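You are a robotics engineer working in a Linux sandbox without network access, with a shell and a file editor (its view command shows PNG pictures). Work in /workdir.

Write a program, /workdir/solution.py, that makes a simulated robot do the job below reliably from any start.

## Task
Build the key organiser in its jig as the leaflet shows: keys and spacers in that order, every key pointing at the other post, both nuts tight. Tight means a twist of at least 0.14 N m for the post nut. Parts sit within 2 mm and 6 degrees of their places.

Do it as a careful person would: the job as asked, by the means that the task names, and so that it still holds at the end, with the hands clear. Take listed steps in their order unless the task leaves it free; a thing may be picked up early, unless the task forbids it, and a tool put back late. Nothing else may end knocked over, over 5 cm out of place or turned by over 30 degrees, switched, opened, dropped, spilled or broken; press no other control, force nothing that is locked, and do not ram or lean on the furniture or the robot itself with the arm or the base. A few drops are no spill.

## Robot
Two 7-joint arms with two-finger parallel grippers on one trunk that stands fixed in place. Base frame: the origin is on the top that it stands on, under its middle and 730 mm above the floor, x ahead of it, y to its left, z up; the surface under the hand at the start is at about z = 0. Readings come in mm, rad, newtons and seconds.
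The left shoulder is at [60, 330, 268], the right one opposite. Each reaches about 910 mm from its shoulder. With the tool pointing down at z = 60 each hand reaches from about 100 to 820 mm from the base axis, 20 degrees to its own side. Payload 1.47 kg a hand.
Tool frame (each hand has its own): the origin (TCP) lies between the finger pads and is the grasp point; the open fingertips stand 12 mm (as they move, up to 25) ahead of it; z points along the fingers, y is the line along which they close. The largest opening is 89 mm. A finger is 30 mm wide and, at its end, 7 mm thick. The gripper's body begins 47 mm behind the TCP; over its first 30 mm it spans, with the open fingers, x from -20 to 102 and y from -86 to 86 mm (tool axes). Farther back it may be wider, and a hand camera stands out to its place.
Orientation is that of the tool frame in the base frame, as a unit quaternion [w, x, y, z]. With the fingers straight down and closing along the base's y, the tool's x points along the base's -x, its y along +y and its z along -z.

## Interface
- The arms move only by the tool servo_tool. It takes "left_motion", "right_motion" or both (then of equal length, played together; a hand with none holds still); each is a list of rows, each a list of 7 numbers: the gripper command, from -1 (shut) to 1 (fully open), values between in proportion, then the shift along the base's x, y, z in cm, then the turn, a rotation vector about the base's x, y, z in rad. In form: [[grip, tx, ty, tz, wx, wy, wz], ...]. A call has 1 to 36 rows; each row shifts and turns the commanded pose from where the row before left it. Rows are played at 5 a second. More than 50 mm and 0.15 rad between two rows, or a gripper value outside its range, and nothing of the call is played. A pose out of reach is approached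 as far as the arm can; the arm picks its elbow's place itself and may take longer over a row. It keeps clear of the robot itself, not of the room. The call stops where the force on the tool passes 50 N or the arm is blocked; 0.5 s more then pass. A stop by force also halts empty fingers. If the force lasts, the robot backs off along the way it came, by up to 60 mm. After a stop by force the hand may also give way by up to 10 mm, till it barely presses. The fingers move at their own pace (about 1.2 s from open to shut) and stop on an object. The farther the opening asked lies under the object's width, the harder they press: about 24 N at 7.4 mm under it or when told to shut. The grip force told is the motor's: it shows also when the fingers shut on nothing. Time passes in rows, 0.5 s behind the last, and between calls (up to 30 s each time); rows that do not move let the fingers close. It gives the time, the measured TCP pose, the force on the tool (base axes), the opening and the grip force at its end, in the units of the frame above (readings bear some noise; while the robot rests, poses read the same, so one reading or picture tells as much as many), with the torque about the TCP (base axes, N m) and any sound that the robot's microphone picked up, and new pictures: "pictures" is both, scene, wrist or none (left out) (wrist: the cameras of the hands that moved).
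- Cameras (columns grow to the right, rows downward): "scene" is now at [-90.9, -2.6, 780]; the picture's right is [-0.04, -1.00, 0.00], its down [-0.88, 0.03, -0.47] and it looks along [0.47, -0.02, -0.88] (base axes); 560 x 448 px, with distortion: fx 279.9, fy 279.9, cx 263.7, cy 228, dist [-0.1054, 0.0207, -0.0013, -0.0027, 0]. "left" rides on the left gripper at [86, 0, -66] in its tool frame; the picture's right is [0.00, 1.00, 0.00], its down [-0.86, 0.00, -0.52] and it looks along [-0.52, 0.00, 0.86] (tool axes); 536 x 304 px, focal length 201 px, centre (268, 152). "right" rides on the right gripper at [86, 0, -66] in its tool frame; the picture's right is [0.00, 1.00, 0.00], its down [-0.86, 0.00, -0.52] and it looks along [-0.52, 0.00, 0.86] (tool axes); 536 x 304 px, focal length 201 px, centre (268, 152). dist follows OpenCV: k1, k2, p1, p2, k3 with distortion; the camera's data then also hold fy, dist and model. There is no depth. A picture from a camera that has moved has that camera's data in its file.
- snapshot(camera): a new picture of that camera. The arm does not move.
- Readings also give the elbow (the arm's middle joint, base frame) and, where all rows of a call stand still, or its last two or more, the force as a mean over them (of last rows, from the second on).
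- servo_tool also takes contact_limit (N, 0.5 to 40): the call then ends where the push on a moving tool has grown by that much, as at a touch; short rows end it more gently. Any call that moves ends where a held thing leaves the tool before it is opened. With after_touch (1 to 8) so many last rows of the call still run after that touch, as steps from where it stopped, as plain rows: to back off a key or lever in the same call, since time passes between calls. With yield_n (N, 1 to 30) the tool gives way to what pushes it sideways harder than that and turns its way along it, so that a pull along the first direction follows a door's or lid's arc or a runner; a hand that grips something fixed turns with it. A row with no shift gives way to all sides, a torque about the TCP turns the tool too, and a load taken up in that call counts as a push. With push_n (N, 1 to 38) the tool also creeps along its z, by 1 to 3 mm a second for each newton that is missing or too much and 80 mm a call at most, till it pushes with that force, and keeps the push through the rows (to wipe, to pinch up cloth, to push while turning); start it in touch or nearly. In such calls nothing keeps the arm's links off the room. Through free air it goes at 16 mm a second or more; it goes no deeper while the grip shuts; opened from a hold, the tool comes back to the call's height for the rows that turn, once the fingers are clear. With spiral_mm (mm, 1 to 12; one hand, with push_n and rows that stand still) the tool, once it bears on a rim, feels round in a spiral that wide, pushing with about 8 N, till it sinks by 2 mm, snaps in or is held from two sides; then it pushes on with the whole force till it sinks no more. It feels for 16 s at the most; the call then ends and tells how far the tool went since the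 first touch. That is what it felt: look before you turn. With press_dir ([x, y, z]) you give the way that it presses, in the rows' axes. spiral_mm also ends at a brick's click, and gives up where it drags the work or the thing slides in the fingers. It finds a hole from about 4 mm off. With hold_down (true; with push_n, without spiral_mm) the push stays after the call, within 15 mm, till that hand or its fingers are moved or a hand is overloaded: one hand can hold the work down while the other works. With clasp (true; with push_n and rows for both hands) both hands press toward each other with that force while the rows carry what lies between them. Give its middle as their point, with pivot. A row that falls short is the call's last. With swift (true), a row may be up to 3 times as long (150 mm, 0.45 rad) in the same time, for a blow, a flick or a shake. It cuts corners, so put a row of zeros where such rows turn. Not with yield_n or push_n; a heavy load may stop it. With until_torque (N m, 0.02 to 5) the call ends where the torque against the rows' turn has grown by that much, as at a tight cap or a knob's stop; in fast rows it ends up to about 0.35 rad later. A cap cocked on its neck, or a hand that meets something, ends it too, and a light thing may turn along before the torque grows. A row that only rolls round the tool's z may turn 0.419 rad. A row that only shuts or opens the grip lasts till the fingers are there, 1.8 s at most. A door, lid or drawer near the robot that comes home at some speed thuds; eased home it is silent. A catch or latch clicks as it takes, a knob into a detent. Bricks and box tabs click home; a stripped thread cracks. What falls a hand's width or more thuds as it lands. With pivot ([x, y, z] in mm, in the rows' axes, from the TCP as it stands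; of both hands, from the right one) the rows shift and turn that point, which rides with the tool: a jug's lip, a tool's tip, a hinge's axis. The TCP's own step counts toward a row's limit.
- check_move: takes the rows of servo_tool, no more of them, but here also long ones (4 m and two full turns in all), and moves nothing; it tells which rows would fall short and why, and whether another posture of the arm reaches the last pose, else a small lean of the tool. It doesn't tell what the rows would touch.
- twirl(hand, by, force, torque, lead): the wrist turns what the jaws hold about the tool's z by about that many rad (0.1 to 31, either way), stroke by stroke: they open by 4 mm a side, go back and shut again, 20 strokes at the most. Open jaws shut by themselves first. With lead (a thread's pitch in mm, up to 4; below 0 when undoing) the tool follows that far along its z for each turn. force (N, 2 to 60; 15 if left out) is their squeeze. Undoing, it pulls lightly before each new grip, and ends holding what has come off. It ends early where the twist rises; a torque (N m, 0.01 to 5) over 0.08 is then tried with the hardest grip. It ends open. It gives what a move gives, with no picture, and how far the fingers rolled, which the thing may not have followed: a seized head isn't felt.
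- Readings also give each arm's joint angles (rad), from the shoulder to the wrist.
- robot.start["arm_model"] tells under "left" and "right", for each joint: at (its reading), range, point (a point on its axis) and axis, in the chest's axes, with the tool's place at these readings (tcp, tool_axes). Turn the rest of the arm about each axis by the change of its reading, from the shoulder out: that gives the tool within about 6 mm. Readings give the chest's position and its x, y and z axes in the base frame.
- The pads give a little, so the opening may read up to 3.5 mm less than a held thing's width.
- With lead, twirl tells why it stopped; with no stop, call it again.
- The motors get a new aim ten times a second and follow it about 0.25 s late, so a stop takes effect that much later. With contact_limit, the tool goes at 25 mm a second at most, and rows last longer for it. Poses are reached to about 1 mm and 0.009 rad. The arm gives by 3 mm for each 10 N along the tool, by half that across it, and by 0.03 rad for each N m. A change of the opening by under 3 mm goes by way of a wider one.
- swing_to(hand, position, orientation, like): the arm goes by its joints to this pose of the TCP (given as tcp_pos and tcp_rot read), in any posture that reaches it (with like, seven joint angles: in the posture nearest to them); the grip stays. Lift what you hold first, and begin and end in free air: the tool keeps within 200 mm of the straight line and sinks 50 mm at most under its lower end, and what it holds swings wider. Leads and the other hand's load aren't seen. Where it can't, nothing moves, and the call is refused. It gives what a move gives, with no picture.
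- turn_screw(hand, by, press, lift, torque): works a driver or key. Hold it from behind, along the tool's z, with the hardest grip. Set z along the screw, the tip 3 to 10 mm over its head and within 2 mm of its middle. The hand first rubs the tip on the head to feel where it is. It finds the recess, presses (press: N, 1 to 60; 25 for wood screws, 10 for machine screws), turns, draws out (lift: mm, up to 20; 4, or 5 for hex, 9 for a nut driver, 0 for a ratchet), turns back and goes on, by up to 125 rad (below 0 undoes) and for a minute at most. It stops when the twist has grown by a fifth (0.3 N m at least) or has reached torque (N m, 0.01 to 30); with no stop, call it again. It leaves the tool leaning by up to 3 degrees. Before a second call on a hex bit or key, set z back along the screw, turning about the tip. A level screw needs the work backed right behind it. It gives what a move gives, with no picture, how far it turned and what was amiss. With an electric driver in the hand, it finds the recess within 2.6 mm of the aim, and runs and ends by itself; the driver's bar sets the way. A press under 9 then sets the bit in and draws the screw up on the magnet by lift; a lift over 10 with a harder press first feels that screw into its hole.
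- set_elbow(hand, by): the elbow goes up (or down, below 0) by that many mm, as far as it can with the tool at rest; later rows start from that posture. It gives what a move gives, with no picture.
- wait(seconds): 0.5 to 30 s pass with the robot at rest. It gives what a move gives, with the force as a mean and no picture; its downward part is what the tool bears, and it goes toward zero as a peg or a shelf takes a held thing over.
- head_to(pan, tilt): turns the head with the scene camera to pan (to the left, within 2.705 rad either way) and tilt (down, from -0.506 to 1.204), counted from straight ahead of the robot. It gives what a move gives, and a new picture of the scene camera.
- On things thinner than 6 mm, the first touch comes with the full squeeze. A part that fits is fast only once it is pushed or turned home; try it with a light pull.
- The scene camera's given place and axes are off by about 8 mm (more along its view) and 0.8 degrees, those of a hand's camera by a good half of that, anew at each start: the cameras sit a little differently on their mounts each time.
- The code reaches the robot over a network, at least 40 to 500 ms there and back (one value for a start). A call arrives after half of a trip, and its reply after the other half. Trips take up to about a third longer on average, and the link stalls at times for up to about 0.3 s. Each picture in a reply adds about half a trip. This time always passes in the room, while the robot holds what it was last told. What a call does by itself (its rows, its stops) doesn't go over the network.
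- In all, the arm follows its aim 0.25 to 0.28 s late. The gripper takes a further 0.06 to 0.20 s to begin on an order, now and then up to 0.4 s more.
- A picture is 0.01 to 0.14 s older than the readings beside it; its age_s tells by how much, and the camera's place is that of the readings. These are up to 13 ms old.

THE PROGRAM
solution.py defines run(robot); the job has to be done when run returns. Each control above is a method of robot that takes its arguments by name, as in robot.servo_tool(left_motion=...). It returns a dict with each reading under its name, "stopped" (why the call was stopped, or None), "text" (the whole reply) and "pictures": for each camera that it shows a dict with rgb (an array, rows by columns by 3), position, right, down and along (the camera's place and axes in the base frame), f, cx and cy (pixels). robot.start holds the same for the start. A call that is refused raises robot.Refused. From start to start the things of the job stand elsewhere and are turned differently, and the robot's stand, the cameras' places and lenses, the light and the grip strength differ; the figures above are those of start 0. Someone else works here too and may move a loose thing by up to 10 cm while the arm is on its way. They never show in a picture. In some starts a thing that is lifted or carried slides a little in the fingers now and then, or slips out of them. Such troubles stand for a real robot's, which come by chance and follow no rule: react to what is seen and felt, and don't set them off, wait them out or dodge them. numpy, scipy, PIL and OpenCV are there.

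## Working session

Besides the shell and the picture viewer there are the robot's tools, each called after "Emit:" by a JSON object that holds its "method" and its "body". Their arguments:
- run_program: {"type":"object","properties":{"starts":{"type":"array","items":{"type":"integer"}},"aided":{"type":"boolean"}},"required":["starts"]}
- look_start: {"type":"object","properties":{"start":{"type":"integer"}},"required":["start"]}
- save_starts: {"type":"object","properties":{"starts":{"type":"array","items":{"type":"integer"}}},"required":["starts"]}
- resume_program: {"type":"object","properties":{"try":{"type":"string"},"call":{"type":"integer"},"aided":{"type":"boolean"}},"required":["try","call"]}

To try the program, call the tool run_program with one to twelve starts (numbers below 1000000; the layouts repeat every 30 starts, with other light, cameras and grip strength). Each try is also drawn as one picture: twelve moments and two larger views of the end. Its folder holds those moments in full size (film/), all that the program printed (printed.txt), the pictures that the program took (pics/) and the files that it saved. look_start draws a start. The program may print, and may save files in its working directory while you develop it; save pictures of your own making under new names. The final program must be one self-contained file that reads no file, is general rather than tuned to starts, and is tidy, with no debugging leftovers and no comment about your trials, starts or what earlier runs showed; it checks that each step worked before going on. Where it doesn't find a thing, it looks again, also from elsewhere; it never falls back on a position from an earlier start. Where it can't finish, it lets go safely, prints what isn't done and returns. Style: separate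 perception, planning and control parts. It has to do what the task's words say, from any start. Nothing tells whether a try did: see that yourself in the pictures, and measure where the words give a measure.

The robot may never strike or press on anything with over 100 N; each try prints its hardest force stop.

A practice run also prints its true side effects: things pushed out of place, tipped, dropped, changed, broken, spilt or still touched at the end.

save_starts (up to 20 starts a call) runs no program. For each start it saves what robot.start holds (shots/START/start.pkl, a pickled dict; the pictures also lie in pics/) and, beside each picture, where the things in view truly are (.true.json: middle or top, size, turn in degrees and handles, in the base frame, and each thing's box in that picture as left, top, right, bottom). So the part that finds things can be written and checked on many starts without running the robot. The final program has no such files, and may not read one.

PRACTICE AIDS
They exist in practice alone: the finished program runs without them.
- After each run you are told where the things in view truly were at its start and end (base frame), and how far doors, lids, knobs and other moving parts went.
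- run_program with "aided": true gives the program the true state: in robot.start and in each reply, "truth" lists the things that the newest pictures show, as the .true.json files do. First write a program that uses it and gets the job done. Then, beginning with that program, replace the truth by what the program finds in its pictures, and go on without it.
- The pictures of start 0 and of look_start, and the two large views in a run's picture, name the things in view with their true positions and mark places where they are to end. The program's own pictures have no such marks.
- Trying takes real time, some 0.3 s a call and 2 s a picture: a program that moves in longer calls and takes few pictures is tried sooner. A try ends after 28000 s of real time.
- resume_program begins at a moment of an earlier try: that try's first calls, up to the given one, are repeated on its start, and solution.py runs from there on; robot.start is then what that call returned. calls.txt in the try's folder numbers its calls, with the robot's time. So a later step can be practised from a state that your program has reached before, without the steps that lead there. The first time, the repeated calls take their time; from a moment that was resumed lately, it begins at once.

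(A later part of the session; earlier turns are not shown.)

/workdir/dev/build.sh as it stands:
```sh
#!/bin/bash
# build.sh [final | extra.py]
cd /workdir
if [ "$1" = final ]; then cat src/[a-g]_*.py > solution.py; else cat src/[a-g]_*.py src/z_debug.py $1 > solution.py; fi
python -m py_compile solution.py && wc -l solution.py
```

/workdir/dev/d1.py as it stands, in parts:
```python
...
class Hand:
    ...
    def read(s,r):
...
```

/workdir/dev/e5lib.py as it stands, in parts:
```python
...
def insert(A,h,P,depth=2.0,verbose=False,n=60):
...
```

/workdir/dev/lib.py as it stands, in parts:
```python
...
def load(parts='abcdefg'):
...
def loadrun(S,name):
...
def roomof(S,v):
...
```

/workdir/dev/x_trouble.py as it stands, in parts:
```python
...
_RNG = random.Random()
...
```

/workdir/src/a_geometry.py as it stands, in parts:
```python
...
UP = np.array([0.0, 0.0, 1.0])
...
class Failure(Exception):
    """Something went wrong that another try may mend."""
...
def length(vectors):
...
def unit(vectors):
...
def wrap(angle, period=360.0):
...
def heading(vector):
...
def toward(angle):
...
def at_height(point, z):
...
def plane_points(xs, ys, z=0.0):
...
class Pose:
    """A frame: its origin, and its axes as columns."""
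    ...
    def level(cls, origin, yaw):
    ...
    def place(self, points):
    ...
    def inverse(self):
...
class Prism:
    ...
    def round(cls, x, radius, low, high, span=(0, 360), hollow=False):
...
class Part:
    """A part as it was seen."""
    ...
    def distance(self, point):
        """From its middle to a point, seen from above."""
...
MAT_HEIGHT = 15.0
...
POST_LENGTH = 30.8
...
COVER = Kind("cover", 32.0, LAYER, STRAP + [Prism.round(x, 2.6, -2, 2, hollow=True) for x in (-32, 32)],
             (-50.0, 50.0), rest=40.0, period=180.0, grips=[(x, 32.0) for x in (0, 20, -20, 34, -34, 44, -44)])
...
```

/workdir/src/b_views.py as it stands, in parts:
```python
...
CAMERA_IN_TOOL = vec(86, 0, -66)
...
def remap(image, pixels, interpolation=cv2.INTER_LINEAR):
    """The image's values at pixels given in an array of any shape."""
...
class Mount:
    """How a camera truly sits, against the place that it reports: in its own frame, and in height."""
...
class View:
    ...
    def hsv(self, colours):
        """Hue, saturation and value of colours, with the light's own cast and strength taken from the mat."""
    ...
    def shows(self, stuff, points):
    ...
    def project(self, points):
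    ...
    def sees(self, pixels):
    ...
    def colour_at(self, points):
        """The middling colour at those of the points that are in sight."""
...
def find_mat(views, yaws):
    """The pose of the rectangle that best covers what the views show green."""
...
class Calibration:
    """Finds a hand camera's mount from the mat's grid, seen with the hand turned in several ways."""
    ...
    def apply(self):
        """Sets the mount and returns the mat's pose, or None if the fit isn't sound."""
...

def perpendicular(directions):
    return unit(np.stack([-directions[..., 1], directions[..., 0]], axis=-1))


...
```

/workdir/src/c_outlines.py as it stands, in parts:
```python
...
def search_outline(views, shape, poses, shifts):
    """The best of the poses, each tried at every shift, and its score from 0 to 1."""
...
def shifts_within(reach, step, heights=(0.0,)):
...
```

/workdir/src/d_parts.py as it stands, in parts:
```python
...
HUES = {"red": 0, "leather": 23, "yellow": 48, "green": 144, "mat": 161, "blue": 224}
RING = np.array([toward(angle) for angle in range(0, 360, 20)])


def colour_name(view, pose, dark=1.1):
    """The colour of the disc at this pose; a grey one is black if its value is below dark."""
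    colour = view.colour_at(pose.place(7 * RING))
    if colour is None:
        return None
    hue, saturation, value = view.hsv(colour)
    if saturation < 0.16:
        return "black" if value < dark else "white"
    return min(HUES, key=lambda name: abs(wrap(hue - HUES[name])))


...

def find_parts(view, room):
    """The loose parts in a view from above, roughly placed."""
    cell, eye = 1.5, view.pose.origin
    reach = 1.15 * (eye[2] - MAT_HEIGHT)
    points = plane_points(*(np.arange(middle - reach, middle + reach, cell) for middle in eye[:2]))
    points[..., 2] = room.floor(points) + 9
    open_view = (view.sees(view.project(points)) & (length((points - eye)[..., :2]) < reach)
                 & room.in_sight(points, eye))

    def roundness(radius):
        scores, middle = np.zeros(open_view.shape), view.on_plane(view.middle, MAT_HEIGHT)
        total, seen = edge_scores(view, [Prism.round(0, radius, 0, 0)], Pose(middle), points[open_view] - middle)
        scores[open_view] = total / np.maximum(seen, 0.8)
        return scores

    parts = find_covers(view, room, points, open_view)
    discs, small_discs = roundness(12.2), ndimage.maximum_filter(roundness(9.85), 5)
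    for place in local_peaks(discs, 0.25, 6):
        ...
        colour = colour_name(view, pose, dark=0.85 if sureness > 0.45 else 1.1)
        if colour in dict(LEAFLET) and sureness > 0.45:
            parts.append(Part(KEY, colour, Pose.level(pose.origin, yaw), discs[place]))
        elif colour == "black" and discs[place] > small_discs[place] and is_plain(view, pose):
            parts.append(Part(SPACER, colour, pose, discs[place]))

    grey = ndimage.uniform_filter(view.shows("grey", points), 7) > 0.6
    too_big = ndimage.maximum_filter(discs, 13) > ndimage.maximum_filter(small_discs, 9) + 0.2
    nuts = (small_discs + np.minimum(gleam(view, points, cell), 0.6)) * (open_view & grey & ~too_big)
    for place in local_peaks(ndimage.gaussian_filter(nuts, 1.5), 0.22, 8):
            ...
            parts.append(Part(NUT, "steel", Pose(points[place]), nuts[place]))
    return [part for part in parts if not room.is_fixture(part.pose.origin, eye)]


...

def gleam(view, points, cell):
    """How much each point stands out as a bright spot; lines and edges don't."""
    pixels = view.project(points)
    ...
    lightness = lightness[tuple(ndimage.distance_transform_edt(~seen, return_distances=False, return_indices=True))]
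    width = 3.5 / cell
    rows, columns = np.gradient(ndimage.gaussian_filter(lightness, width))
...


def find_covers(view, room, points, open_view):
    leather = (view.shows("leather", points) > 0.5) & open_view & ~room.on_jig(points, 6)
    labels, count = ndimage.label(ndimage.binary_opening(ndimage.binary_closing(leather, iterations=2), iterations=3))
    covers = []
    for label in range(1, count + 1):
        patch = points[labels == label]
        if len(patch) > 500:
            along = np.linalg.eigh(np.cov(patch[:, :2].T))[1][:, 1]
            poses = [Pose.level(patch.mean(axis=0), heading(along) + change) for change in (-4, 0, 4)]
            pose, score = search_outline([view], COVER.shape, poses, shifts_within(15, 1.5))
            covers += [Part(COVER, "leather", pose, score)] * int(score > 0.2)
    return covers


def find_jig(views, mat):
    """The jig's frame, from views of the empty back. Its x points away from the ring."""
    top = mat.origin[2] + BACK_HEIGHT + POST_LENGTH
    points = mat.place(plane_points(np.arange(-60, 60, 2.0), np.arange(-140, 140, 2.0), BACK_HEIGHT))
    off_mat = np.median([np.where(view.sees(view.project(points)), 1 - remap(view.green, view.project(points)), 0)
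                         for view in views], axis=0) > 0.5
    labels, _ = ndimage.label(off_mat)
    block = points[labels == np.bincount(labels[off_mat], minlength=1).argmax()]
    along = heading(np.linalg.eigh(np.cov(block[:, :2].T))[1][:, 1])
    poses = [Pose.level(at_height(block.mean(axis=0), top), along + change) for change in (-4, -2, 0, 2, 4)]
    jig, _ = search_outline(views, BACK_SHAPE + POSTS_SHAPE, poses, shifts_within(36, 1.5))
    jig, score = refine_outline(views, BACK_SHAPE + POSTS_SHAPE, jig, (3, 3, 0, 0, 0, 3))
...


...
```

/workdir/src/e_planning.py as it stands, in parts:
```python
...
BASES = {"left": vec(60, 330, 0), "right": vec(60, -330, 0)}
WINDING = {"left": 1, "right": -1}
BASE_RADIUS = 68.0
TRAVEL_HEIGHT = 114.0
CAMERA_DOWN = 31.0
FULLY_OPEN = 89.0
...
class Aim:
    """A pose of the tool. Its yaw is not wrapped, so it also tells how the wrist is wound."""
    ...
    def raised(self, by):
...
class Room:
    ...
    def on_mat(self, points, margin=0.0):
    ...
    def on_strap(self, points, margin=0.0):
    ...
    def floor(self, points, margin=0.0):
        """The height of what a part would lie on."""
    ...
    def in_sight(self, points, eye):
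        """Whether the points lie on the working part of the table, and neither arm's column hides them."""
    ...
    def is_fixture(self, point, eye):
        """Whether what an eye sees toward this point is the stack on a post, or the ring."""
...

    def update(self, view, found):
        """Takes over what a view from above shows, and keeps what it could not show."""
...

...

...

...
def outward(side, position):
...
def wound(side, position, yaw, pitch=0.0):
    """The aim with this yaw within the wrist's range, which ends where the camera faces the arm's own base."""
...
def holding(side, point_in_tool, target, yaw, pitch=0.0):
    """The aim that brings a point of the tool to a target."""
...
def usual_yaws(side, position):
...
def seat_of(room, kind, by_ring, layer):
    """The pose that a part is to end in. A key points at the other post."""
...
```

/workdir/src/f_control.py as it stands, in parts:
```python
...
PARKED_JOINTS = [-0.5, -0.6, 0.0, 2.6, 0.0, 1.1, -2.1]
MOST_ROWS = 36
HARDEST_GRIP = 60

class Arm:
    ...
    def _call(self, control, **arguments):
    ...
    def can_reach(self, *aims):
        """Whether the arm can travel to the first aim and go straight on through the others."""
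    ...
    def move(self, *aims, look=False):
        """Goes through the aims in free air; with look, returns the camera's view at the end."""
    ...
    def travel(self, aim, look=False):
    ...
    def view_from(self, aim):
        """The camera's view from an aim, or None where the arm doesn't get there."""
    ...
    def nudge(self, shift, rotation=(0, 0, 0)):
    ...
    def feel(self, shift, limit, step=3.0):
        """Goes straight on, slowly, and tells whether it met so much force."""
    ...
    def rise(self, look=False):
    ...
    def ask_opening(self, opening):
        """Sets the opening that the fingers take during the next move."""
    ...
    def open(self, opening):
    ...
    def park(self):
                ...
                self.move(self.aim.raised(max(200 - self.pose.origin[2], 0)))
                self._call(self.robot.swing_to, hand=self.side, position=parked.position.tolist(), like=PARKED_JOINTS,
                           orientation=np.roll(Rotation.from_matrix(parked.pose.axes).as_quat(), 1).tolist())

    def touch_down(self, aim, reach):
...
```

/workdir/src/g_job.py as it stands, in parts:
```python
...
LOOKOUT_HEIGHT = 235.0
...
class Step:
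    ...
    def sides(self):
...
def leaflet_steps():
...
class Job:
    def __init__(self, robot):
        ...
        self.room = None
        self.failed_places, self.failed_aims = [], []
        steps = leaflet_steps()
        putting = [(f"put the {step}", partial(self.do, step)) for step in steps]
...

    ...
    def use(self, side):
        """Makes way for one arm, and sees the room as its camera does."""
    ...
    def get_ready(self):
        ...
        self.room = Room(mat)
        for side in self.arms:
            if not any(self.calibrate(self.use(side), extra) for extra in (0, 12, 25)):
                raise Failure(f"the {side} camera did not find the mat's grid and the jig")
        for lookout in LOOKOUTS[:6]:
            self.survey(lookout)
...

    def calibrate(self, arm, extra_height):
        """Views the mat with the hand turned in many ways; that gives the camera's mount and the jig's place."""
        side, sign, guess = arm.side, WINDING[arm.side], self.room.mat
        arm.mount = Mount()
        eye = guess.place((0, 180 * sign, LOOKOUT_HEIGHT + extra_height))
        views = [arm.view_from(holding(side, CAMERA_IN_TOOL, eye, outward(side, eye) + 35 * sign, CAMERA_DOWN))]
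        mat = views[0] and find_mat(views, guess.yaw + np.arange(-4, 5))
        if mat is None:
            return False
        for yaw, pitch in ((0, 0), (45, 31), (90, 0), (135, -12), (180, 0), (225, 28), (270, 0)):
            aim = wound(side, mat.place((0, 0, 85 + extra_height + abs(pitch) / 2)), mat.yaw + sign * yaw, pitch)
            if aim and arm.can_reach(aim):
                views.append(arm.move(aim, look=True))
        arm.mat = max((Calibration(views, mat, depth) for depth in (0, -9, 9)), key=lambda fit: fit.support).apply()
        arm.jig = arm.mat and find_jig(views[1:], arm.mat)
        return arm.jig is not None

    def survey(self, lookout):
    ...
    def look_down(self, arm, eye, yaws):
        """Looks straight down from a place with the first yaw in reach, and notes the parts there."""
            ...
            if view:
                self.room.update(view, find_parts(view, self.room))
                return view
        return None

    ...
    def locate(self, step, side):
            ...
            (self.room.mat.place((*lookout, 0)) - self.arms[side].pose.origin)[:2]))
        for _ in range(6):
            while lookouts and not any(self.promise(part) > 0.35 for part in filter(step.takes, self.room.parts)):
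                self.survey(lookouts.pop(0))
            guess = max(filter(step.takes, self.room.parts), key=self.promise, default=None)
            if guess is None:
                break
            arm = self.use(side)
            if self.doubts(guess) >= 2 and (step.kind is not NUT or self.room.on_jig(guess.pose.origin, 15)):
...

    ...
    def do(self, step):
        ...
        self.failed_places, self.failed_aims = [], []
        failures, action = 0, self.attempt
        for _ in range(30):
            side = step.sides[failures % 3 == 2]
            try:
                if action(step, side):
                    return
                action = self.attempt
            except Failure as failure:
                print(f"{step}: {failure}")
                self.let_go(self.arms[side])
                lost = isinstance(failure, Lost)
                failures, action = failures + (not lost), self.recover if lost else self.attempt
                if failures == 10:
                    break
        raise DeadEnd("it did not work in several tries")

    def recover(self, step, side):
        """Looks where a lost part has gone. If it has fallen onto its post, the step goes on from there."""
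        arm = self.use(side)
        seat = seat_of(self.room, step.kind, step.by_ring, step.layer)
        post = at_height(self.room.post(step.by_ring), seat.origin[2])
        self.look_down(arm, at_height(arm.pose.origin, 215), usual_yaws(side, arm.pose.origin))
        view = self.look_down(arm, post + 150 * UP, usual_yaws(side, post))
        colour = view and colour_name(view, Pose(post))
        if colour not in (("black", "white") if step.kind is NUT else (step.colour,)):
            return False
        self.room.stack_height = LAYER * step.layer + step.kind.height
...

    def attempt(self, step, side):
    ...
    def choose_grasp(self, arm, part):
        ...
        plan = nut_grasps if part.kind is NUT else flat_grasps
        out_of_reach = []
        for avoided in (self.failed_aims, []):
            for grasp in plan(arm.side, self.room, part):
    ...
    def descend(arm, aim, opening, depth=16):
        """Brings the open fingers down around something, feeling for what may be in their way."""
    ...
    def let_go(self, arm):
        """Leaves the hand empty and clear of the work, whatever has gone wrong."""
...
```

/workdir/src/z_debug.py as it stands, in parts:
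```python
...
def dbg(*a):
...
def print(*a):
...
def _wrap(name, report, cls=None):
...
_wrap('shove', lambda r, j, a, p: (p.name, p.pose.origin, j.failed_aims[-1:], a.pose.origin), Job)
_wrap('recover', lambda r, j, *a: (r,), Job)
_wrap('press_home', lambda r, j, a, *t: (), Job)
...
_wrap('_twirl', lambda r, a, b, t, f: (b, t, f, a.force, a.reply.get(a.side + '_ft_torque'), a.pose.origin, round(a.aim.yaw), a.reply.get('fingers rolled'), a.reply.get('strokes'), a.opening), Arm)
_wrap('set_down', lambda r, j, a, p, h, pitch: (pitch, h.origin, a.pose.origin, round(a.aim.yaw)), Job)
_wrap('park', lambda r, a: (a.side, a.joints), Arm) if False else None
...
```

```bash
cd /workdir; cat > /tmp/ed.py <<'E'
def edit(p, pairs):
    s=open(p).read()
    for a,b in pairs:
        assert s.count(a)==1,(p,a,s.count(a))
        s=s.replace(a,b)
    open(p,'w').write(s)
E
python - <<'E'
import sys; sys.path.insert(0,'/tmp')
from ed import edit
edit('src/d_parts.py',[
('''def colour_name(view, pose, dark=1.1):
    """The colour of the disc at this pose; a grey one is black if its value is below dark."""
    colour = view.colour_at(pose.place(7 * RING))
    if colour is None:
        return None
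    hue, saturation, value = view.hsv(colour)
    if saturation < 0.16:
        return "black" if value < dark else "white"
    return min(HUES, key=lambda name: abs(wrap(hue - HUES[name])))
''','''def name_colours(view, colours, dark=1.1):
    """The names of colours in a view; a grey one is black if its value is below dark."""
    hue, saturation, value = view.hsv(colours)
    nearest = np.abs(wrap(np.subtract.outer(hue, list(HUES.values())))).argmin(axis=-1)
    return np.where(saturation < 0.16, np.where(value < dark, "black", "white"), np.array(list(HUES))[nearest])


def colour_name(view, pose, dark=1.1):
    """The colour of the disc at this pose, if it is in sight."""
    colour = view.colour_at(pose.place(7 * RING))
    return None if colour is None else str(name_colours(view, colour, dark))
'''),
('''def find_parts(view, room):
    """The loose parts in a view from above, roughly placed."""
    cell, eye = 1.5, view.pose.origin
    reach = 1.15 * (eye[2] - MAT_HEIGHT)
    points = plane_points(*(np.arange(middle - reach, middle + reach, cell) for middle in eye[:2]))
    points[..., 2] = room.floor(points) + 9
    open_view = (view.sees(view.project(points)) & (length((points - eye)[..., :2]) < reach)
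                 & room.in_sight(points, eye))

''','''def table_points(view, room):
    """A grid of places for parts under a camera that looks down, and which of them it has in sight."""
    eye = view.pose.origin
    reach = 1.15 * (eye[2] - MAT_HEIGHT)
    points = plane_points(*(np.arange(middle - reach, middle + reach, CELL) for middle in eye[:2]))
    points[..., 2] = room.floor(points) + 9
    near = length((points - eye)[..., :2]) < reach
    return points, near & view.sees(view.project(points)) & room.in_sight(points, eye)


def patches(points, mask, least_area):
    """The points of each connected piece of a mask that has at least this area."""
    labels, count = ndimage.label(mask)
    pieces = (points[labels == label] for label in range(1, count + 1))
    return [piece for piece in pieces if len(piece) * CELL ** 2 >= least_area]


def find_parts(view, room):
    """The loose parts in a view from above, roughly placed."""
    points, open_view = table_points(view, room)

'''),
("gleam(view, points, cell), 0.6","gleam(view, points), 0.6"),
("if not room.is_fixture(part.pose.origin, eye)]\n","""if not room.is_fixture(part.pose.origin, view.pose.origin)]


def find_strays(view, room, kind, colour):
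    \"\"\"Patches of a part's colour. They give it away where it leans so that its outline doesn't show.\"\"\"
    points, open_view = table_points(view, room)
    eye = view.pose.origin
    if kind is COVER:
        mask = view.shows("leather", points) > 0.5
    else:
        mask = name_colours(view, remap(view.smooth, view.project(points))) == colour
    mask &= open_view & room.on_mat(points, -5) & ~room.behind_stack(points, eye)
    poses = [Pose(patch.mean(axis=0)) for patch in patches(points, ndimage.binary_opening(mask), 3 * kind.width)]
    return [Part(kind, colour, pose, 0.2 * unit(eye - pose.origin)[2] ** 4) for pose in poses]
"""),
("def gleam(view, points, cell):","def gleam(view, points):"),
("width = 3.5 / cell","width = 3.5 / CELL"),
('''    labels, count = ndimage.label(ndimage.binary_opening(ndimage.binary_closing(leather, iterations=2), iterations=3))
    covers = []
    for label in range(1, count + 1):
        patch = points[labels == label]
        if len(patch) > 500:
            along = np.linalg.eigh(np.cov(patch[:, :2].T))[1][:, 1]
            poses = [Pose.level(patch.mean(axis=0), heading(along) + change) for change in (-4, 0, 4)]
            pose, score = search_outline([view], COVER.shape, poses, shifts_within(15, 1.5))
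            covers += [Part(COVER, "leather", pose, score)] * int(score > 0.2)
    return covers
''','''    leather = ndimage.binary_opening(ndimage.binary_closing(leather, iterations=2), iterations=3)
    covers = []
    for patch in patches(points, leather, 1125):
        poses = [Pose.level(patch.mean(axis=0), long_way(patch) + change) for change in (-4, 0, 4)]
        pose, score = search_outline([view], COVER.shape, poses, shifts_within(15, 1.5))
        if score > 0.2:
            covers.append(Part(COVER, "leather", pose, score))
    return covers


def long_way(patch):
    """The heading along which a patch of points is longest."""
    return heading(np.linalg.eigh(np.cov(patch[:, :2].T))[1][:, 1])
'''),
('''    labels, _ = ndimage.label(off_mat)
    block = points[labels == np.bincount(labels[off_mat], minlength=1).argmax()]
    along = heading(np.linalg.eigh(np.cov(block[:, :2].T))[1][:, 1])
    poses = [Pose.level(at_height(block.mean(axis=0), top), along + change) for change in (-4, -2, 0, 2, 4)]
''','''    block = max(patches(points, off_mat, 1000), key=len, default=None)
    if block is None:
        return None
    poses = [Pose.level(at_height(block.mean(axis=0), top), long_way(block) + change) for change in (-4, -2, 0, 2, 4)]
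'''),
("np.arange(-60, 60, 2.0), np.arange(-140, 140, 2.0)","np.arange(-60, 60, CELL), np.arange(-140, 140, CELL)"),
('RING = np.array([toward','CELL = 1.5\nRING = np.array([toward'),
])
edit('src/e_planning.py',[
('''    def update(self, view, found):''','''    def behind_stack(self, points, eye):
        """Whether an eye's line toward each point meets the back, its ring's loop or what is built on it."""
        rays = (points - eye) / (points - eye)[..., 2:]
        heights = self.jig.origin[2] - np.linspace(-5, POST_LENGTH, 5)
        return np.any([self.on_strap(eye + (z - eye[2]) * rays, 3) for z in heights], axis=0)

    def move_along(self, motion):
        """Takes the rests, and the parts on the mat, along with a motion of the board."""
        self.rests = [replace(rest, pose=motion @ rest.pose) for rest in self.rests]
        self.parts = [replace(part, pose=motion @ part.pose) if self.on_mat(part.pose.origin) else part
                      for part in self.parts]

    def update(self, view, found):'''),
("meets the back, its ring's loop or what is built on it.","meets the back or what is built on it."),
])
edit('src/f_control.py',[
('''                self._call(self.robot.swing_to, hand=self.side, position=parked.position.tolist(), like=PARKED_JOINTS,
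                           orientation=np.roll(Rotation.from_matrix(parked.pose.axes).as_quat(), 1).tolist())
''','''                self._swing(parked, PARKED_JOINTS)

    def turn_elbow_out(self, place):
        """Takes, over a place near the arm's own base, the posture that keeps the wrist clear of that base."""
        sign, way = WINDING[self.side], outward(self.side, place)
        aim = Aim(BASES[self.side] + 190 * toward(way) + 180 * UP, way + 90 * sign)
        with suppress(Failure):
            self.travel(aim)
            self._swing(aim, [ELBOW_OUT_JOINTS[0] - sign * np.radians(way), *ELBOW_OUT_JOINTS[1:]])

    def _swing(self, aim, joints):
        self._call(self.robot.swing_to, hand=self.side, position=aim.position.tolist(), like=list(map(float, joints)),
                   orientation=np.roll(Rotation.from_matrix(aim.pose.axes).as_quat(), 1).tolist())
'''),
("MOST_ROWS = 36\n","ELBOW_OUT_JOINTS = [0.8, -1.3, -0.9, 3.0, -0.9, 1.4, -0.8]\nMOST_ROWS = 36\n"),
])
edit('src/g_job.py',[
('''        for side in self.arms:
            if not any(self.calibrate(self.use(side), extra) for extra in (0, 12, 25)):
                raise Failure(f"the {side} camera did not find the mat's grid and the jig")
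''','''        for side in self.arms:
            self.calibrate(self.use(side))
'''),
('''    def calibrate(self, arm, extra_height):
        """Views the mat with the hand turned in many ways; that gives the camera's mount and the jig's place."""
        side, sign, guess = arm.side, WINDING[arm.side], self.room.mat
        arm.mount = Mount()
        eye = guess.place((0, 180 * sign, LOOKOUT_HEIGHT + extra_height))
        views = [arm.view_from(holding(side, CAMERA_IN_TOOL, eye, outward(side, eye) + 35 * sign, CAMERA_DOWN))]
        mat = views[0] and find_mat(views, guess.yaw + np.arange(-4, 5))
        if mat is None:
            return False
        for yaw, pitch in ((0, 0), (45, 31), (90, 0), (135, -12), (180, 0), (225, 28), (270, 0)):
            aim = wound(side, mat.place((0, 0, 85 + extra_height + abs(pitch) / 2)), mat.yaw + sign * yaw, pitch)
            if aim and arm.can_reach(aim):
                views.append(arm.move(aim, look=True))
        arm.mat = max((Calibration(views, mat, depth) for depth in (0, -9, 9)), key=lambda fit: fit.support).apply()
        arm.jig = arm.mat and find_jig(views[1:], arm.mat)
        return arm.jig is not None
''','''    def measure_mat(self, arm):
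        """Views the mat with the hand turned in many ways, and yields its pose with the views; anew when asked."""
        side, sign, guess = arm.side, WINDING[arm.side], self.room.mat
        arm.ask_opening(FULLY_OPEN)
        for extra in (0, 12, 25):
            eye = guess.place((0, 180 * sign, LOOKOUT_HEIGHT + extra))
            views = [arm.view_from(holding(side, CAMERA_IN_TOOL, eye, outward(side, eye) + 35 * sign, CAMERA_DOWN))]
            mat = views[0] and find_mat(views, guess.yaw + np.arange(-8, 9))
            if mat is None:
                continue
            for yaw, pitch in ((0, 0), (45, 31), (90, 0), (135, -12), (180, 0), (225, 28), (270, 0)):
                aim = wound(side, mat.place((0, 0, 85 + extra + abs(pitch) / 2)), mat.yaw + sign * yaw, pitch)
                if aim and arm.can_reach(aim):
                    views.append(arm.move(aim, look=True))
            mat = calibrate_views(views, mat)
            if mat:
                yield mat, views

    def calibrate(self, arm):
        """Finds the camera's mount, and the places of the mat and the jig as this arm has them."""
        for mat, views in self.measure_mat(arm):
            jig = find_jig(views[1:], mat)
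            if jig:
                arm.mount, arm.mat, arm.jig = views[0].mount, mat, jig
                return
        raise Failure(f"the {arm.side} camera did not find the mat's grid and the jig")

    def follow_board(self, arm):
        """The board that bears the mat and the jig lies loose, so it is measured again after a mishap."""
        mat, _ = next(self.measure_mat(arm), (arm.mat, None))
        motion = mat @ arm.mat.inverse()
        if length(motion.place(self.room.post(False)) - self.room.post(False)) > 1 or abs(motion.yaw) > 0.5:
            print("the board has moved")
            self.room.move_along(motion)
            for other in self.arms.values():
                other.mat, other.jig = motion @ other.mat, motion @ other.jig
            self.use(arm.side)
'''),
('''                self.room.update(view, find_parts(view, self.room))
''','''                self.room.update(view, find_parts(view, self.room))
                self.overviews.append(view)
'''),
('''        self.failed_places, self.failed_aims = [], []
        steps = leaflet_steps()''','''        self.failed_places, self.failed_aims, self.overviews = [], [], []
        steps = leaflet_steps()'''),
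('''        for _ in range(6):
            while lookouts''','''        self.overviews = []
        for _ in range(6):
            while lookouts'''),
('''            guess = max(filter(step.takes, self.room.parts), key=self.promise, default=None)
            if guess is None:
                break
''','''            guesses = list(filter(step.takes, self.room.parts)) or [
                stray for view in self.overviews for stray in find_strays(view, self.room, step.kind, step.colour)]
            if not guesses:
                break
            guess = max(guesses, key=self.promise)
'''),
('''        failures, action = 0, self.attempt
        for _ in range(30):
            side = step.sides[failures % 3 == 2]
            try:
                if action(step, side):
                    return
                action = self.attempt
            except Failure as failure:
                print(f"{step}: {failure}")
                self.let_go(self.arms[side])
                lost = isinstance(failure, Lost)
                failures, action = failures + (not lost), self.recover if lost else self.attempt
                if failures == 10:
''','''        failures, mishap = 0, None
        for _ in range(30):
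            side = step.sides[failures % 3 == 2]
            try:
                if isinstance(mishap, Lost):
                    if self.recover(step, side):
                        return
                elif mishap:
                    self.follow_board(self.use(side))
                mishap = None
                if self.attempt(step, side):
                    return
            except Failure as failure:
                print(f"{step}: {failure}")
                self.let_go(self.arms[side])
                failures, mishap = failures + (not isinstance(failure, Lost)), failure
                if failures == 10:
'''),
('''        seat = seat_of(self.room, step.kind, step.by_ring, step.layer)
        post = at_height(self.room.post(step.by_ring), seat.origin[2])
        self.look_down(arm, at_height(arm.pose.origin, 215), usual_yaws(side, arm.pose.origin))
''','''        self.look_down(arm, at_height(arm.pose.origin, 215), usual_yaws(side, arm.pose.origin))
        self.follow_board(arm)
        seat = seat_of(self.room, step.kind, step.by_ring, step.layer)
        post = at_height(self.room.post(step.by_ring), seat.origin[2])
'''),
('''        out_of_reach = []
        for avoided''','''        best = next(plan(arm.side, self.room, part), None)
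        if best and part.distance(BASES[arm.side]) < NEAR_BASE and not arm.can_reach(best.aim.raised(-3)):
            arm.turn_elbow_out(part.pose.origin)
        out_of_reach = []
        for avoided'''),
])
edit('src/e_planning.py',[("BASE_RADIUS = 68.0\n","BASE_RADIUS = 68.0\nNEAR_BASE = 240.0\n")])
edit('src/b_views.py',[('''def perpendicular(directions):''','''def calibrate_views(views, rough_mat):
    """Gives the views of one hand camera a newly fitted mount, and returns the mat's pose or None."""
    mount = Mount()
    for view in views:
        view.mount = mount
    return max((Calibration(views, rough_mat, depth) for depth in (0, -9, 9)), key=lambda fit: fit.support).apply()


def perpendicular(directions):''')])
s=open('src/z_debug.py').read()
s=s.replace("lambda r, j, a, p, h, pitch: (","lambda r, j, a, p, h, pitch=0: (")
s=s.replace("_wrap('recover'","_wrap('turn_elbow_out', lambda r, a, p: (a.joints,), Arm)\n_wrap('follow_board', lambda r, j, a: (a.mat.origin, a.jig.origin, a.jig.yaw), Job)\n_wrap('find_strays', lambda r, v, room, k, c: ('#%d' % v.id, c, [(p.pose.origin.round().tolist(), round(p.score, 2)) for p in r]))\n_wrap('recover'")
open('src/z_debug.py','w').write(s)
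E
python dev/lint.py
cat > dev/t_stray.py <<'E'
import sys,time,re; sys.path.insert(0,'dev')
from lib import *
S=load()
for run,ids in (('019_start129',list(range(76,91))+[28,29]),('019_start123',range(77,98)),('014_start71',range(30,48))):
    V=loadrun(S,run); log=open('runs/'+run+'/log.txt').read()
    fp={int(x) for x in re.findall(r'find_parts #(\d+)',log)}
    for i in ids:
        if i not in fp: continue
        v=V[i]; room=roomof(S,v); t=time.time()
        out=[]
        for k,c in [(S.SPACER,'black'),(S.COVER,'leather')]+[(S.KEY,c) for c,_ in S.LEAFLET]:
            out+=[f"{c}{p.pose.origin.round().astype(int).tolist()}{p.score:.2f}" for p in S.find_strays(v,room,k,c)]
        print(run[4:],i,' '.join(out)[:260])
E
OMP_NUM_THREADS=1 python dev/t_stray.py
```

```text
long lines []
start129 76 white[263, -218, 24]0.11
start129 77 leather[298, -27, 47]0.03 yellow[294, -47, 24]0.05 white[213, -45, 24]0.06 white[263, -217, 24]0.15 white[441, -199, 24]0.04
start129 78 yellow[306, -46, 24]0.09 white[263, -217, 24]0.16
start129 79 black[327, -20, 24]0.10 leather[296, -21, 47]0.09 green[217, -3, 24]0.08 white[213, -44, 24]0.11 white[262, -217, 24]0.18
start129 80 black[261, -222, 24]0.12 leather[205, 47, 24]0.07 leather[297, -24, 47]0.07 leather[323, -13, 24]0.06 white[212, -44, 24]0.13 white[263, -214, 24]0.12
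start129 81 black[326, -21, 24]0.17 black[443, -77, 24]0.07 leather[205, 47, 24]0.13 leather[274, 87, 47]0.09 leather[303, -15, 47]0.17 white[197, -295, 24]0.04 white[212, -43, 24]0.18 white[443, 98, 24]0.05
start129 82 leather[205, 15, 24]0.13 green[223, -8, 24]0.13 white[173, -296, 24]0.04 white[212, -43, 24]0.14
start129 83 leather[205, 45, 24]0.20 leather[273, -15, 47]0.13 leather[289, -15, 47]0.11 leather[305, -25, 47]0.10 leather[357, 240, 24]0.04 white[212, -42, 24]0.15
start129 84 black[325, -23, 24]0.16 leather[205, 46, 24]0.09 leather[359, 240, 24]0.07 green[227, 44, 24]0.11 white[157, -35, 24]0.05 white[213, -43, 24]0.08
start129 85 black[167, 388, 24]0.04 leather[206, 44, 24]0.13 leather[275, -10, 47]0.09 leather[306, 101, 47]0.17 leather[358, 242, 24]0.11 white[215, -40, 24]0.08 white[444, -11, 24]0.05
start129 86 black[170, 388, 24]0.04 leather[204, 80, 24]0.14 white[213, -42, 24]0.07
start129 87 leather[206, 49, 24]0.07 leather[239, 343, 24]0.12 white[441, 196, 24]0.03
start129 88 leather[359, 340, 24]0.13 leather[359, 242, 24]0.16
start129 89 
start129 90 leather[360, 343, 24]0.13
start129 28 black[314, -21, 41]0.18 leather[205, 48, 24]0.13 yellow[359, 227, 24]0.04 green[417, -51, 24]0.09 white[213, -43, 24]0.13 white[263, -212, 24]0.03
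start129 29 black[314, -21, 40]0.17 leather[205, 48, 24]0.12 white[213, -43, 24]0.11 white[443, 127, 24]0.04
start123 77 black[444, -50, 24]0.08 leather[219, -53, 24]0.15 leather[312, -122, 47]0.15 green[428, -6, 24]0.09
start123 78 leather[219, -54, 24]0.14 leather[312, -124, 47]0.11 green[418, 41, 24]0.09 green[430, 12, 24]0.08
start123 79 leather[218, -54, 24]0.20 leather[290, -115, 47]0.09 leather[305, -127, 47]0.06 leather[322, -140, 24]0.06
start123 81 black[159, -81, 24]0.14 black[159, 37, 24]0.13 leather[221, -63, 24]0.16 green[199, -96, 24]0.13 green[238, -118, 24]0.09 white[158, -126, 24]0.09 white[158, -35, 24]0.18
start123 83 black[160, -346, 24]0.07 white[165, -263, 24]0.04 white[193, -297, 24]0.06
start123 84 black[157, -365, 24]0.20 leather[303, -132, 47]0.03 yellow[304, -146, 24]0.04 white[157, -231, 24]0.12 white[173, -259, 24]0.14 white[192, -296, 24]0.17
start123 85 black[160, -359, 24]0.07 white[163, -242, 24]0.06 white[193, -296, 24]0.09
start123 86 black[159, -332, 24]0.10 leather[284, -121, 47]0.09 leather[314, -116, 39]0.09 white[162, -225, 24]0.11 white[193, -295, 24]0.14
start123 87 black[157, -340, 24]0.14 leather[218, -53, 24]0.06 leather[276, -125, 47]0.07 leather[304, -121, 47]0.06 leather[327, -106, 24]0.05 white[157, -184, 24]0.17 white[173, -257, 24]0.20 white[192, -295, 24]0.18
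start123 88 black[158, -339, 24]0.06 leather[217, -48, 24]0.13 leather[315, -113, 38]0.16 white[160, -172, 24]0.14
start123 89 black[160, -395, 24]0.04 leather[221, -90, 24]0.12 green[237, -104, 24]0.11 green[259, -175, 24]0.09 green[258, -105, 24]0.10 green[261, -126, 24]0.10 green[272, -151, 24]0.09
start123 90 black[158, -307, 24]0.04 leather[223, -54, 24]0.19 leather[297, -117, 47]0.10 leather[327, -135, 24]0.09 white[158, -40, 24]0.19 white[173, -255, 24]0.06
start123 91 leather[216, -53, 24]0.10 leather[311, -99, 47]0.16 leather[367, 139, 24]0.06 green[234, -78, 24]0.11 green[331, -94, 24]0.18 white[161, -121, 24]0.05
start123 92 black[162, 272, 24]0.04 leather[217, -61, 24]0.13 leather[317, -6, 38]0.16 leather[367, 139, 24]0.11 white[159, 79, 24]0.14
start123 93 leather[222, -24, 24]0.12 white[176, 288, 24]0.04
start123 94 leather[220, -55, 24]0.06 white[158, 54, 24]0.15
start123 95 black[160, 275, 24]0.08 leather[319, -20, 34]0.07 leather[326, -76, 24]0.05 leather[367, 242, 24]0.12 white[159, 147, 24]0.12
start123 96 black[164, 278, 24]0.06 white[161, 182, 24]0.07
start123 97 black[162, 283, 24]0.10 leather[368, 243, 24]0.12 white[161, 222, 24]0.07
start71 31 blue[289, 93, 24]0.20 yellow[290, 66, 24]0.18 yellow[290, 168, 24]0.14 yellow[350, 115, 24]0.15 yellow[410, 85, 24]0.07 green[290, 194, 24]0.10 white[343, 141, 24]0.14
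start71 33 black[350, -323, 24]0.05 black[408, -344, 24]0.03 black[410, -295, 24]0.06 black[492, -119, 24]0.08 leather[254, -103, 24]0.13 blue[313, -78, 24]0.17 yellow[310, -54, 24]0.14 green[478, -92, 24]0.09 green[481, -126, 24]0.09 white[300, -266, 24]0.08
start71 34 black[206, -264, 24]0.04 black[414, -294, 24]0.07 leather[255, -104, 24]0.09 yellow[412, 76, 24]0.08 green[276, -107, 24]0.11 white[206, -140, 24]0.06 white[298, -265, 24]0.06
start71 35 black[351, -322, 24]0.12 black[407, -343, 24]0.08 black[411, -295, 24]0.11 leather[256, -103, 24]0.13 leather[352, -163, 47]0.17 blue[314, -77, 24]0.12 yellow[310, -54, 24]0.10 white[300, -267, 24]0.17
start71 36 black[492, 14, 24]0.07 leather[255, -107, 24]0.12 leather[324, -159, 47]0.08 leather[356, -49, 47]0.16 blue[313, -81, 24]0.16 yellow[310, -54, 24]0.18 yellow[350, 117, 24]0.11 yellow[409, 84, 24]0.11 white[233, 237, 24]0.04 white[302, -263, 24]0.04 white[357, 
start71 37 black[302, -273, 24]0.08 leather[255, -105, 24]0.20 leather[346, -180, 47]0.10 leather[338, -166, 47]0.11 blue[313, -79, 24]0.16 yellow[291, 159, 24]0.04 yellow[309, -55, 24]0.15 yellow[350, 118, 24]0.04 yellow[410, 83, 24]0.04 green[336, -204, 24]0.11 white[2
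start71 38 leather[253, -92, 24]0.14 leather[325, -158, 47]0.11 blue[314, -79, 24]0.20 yellow[310, -55, 24]0.19 green[292, -130, 24]0.16 green[298, -151, 24]0.13 green[314, -160, 24]0.12 green[394, -155, 24]0.09 white[491, -76, 24]0.04
start71 39 black[350, -321, 24]0.20 black[408, -406, 24]0.12 black[410, -350, 24]0.15 black[410, -294, 24]0.16 leather[327, -177, 47]0.10 leather[353, -176, 47]0.09 white[207, -338, 24]0.12 white[301, -268, 24]0.18
start71 40 leather[324, -50, 47]0.08 leather[359, -49, 47]0.08 leather[408, 191, 24]0.12 blue[313, -83, 24]0.07 yellow[290, 168, 24]0.16 yellow[311, -54, 24]0.09 yellow[350, 116, 24]0.20 yellow[410, 84, 24]0.15 green[293, 189, 24]0.15 white[349, 144, 24]0.19
start71 41 black[297, -268, 24]0.09 leather[246, -146, 24]0.15 leather[253, -87, 24]0.11 blue[312, -78, 24]0.07 yellow[308, -56, 24]0.07
start71 42 leather[254, -107, 24]0.14 leather[323, -55, 47]0.17 leather[350, -48, 47]0.13 blue[313, -80, 24]0.17 yellow[309, -54, 24]0.19 yellow[409, 72, 24]0.04
start71 44 leather[254, -103, 24]0.15 leather[339, -175, 47]0.13 leather[324, -61, 47]0.13 leather[345, -198, 24]0.12 leather[342, -170, 47]0.14 blue[314, -78, 24]0.17 yellow[310, -54, 24]0.14 green[339, -192, 42]0.11 green[353, -211, 24]0.10 green[380, -217, 24]0.08 whi
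start71 45 leather[252, -69, 24]0.14 blue[311, -73, 24]0.09 yellow[308, -53, 24]0.10
start71 46 yellow[289, 167, 24]0.13 yellow[350, 116, 24]0.18 yellow[409, 83, 24]0.18 green[289, 193, 24]0.12 white[206, 147, 24]0.07 white[348, 143, 24]0.18
start71 47 black[411, -295, 24]0.07 leather[255, -134, 24]0.09 leather[347, -173, 47]0.07 white[300, -268, 24]0.16 white[489, -293, 24]0.03
```

```bash
cd /workdir; python - <<'E'
import sys; sys.path.insert(0,'/tmp')
from ed import edit
edit('src/d_parts.py',[
('''        mask = view.shows("leather", points) > 0.5
    else:
        mask = name_colours(view, remap(view.smooth, view.project(points))) == colour
    mask &= open_view & room.on_mat(points, -5) & ~room.behind_stack(points, eye)
    poses = [Pose(patch.mean(axis=0)) for patch in patches(points, ndimage.binary_opening(mask), 3 * kind.width)]
''','''        mask, least_area = view.shows("leather", points) > 0.5, 450
    else:
        mask, least_area = name_colours(view, remap(view.smooth, view.project(points))) == colour, 70
    mask &= open_view & room.on_mat(points, -15) & ~room.behind_stack(points, eye)
    poses = [Pose(patch.mean(axis=0)) for patch in patches(points, ndimage.binary_opening(mask), least_area)]
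''')])
E
cat >> dev/x_trouble.py <<'E'

_do0 = Job.do
_N = [0]
def _do(self, step):
    _do0(self, step); _N[0] += 1
    if _N[0] == 1: _N.append(_RNG.choice([2, 5, 8, 9, 11, 99, 99, 99, 99, 99]))
    if _N[0] == _N[1]:
        arm = self.use('right'); d = _RNG.uniform(4, 22)
        p = self.room.jig.place((-50, -42, 0)); way = self.room.jig.axes[:, 1]
        aim = wound('right', at_height(p, 45), self.room.jig.yaw - 180)
        self.descend(arm, aim, 0); arm.feel(way * 14, 3); arm.feel(way * d, 20); dbg('INJECT push', d, arm.force); arm.nudge(-5 * way); arm.rise()
Job.do = _do
E
python dev/lint.py; dev/build.sh dev/x_trouble.py
```

```text
long lines []
1964 solution.py
```

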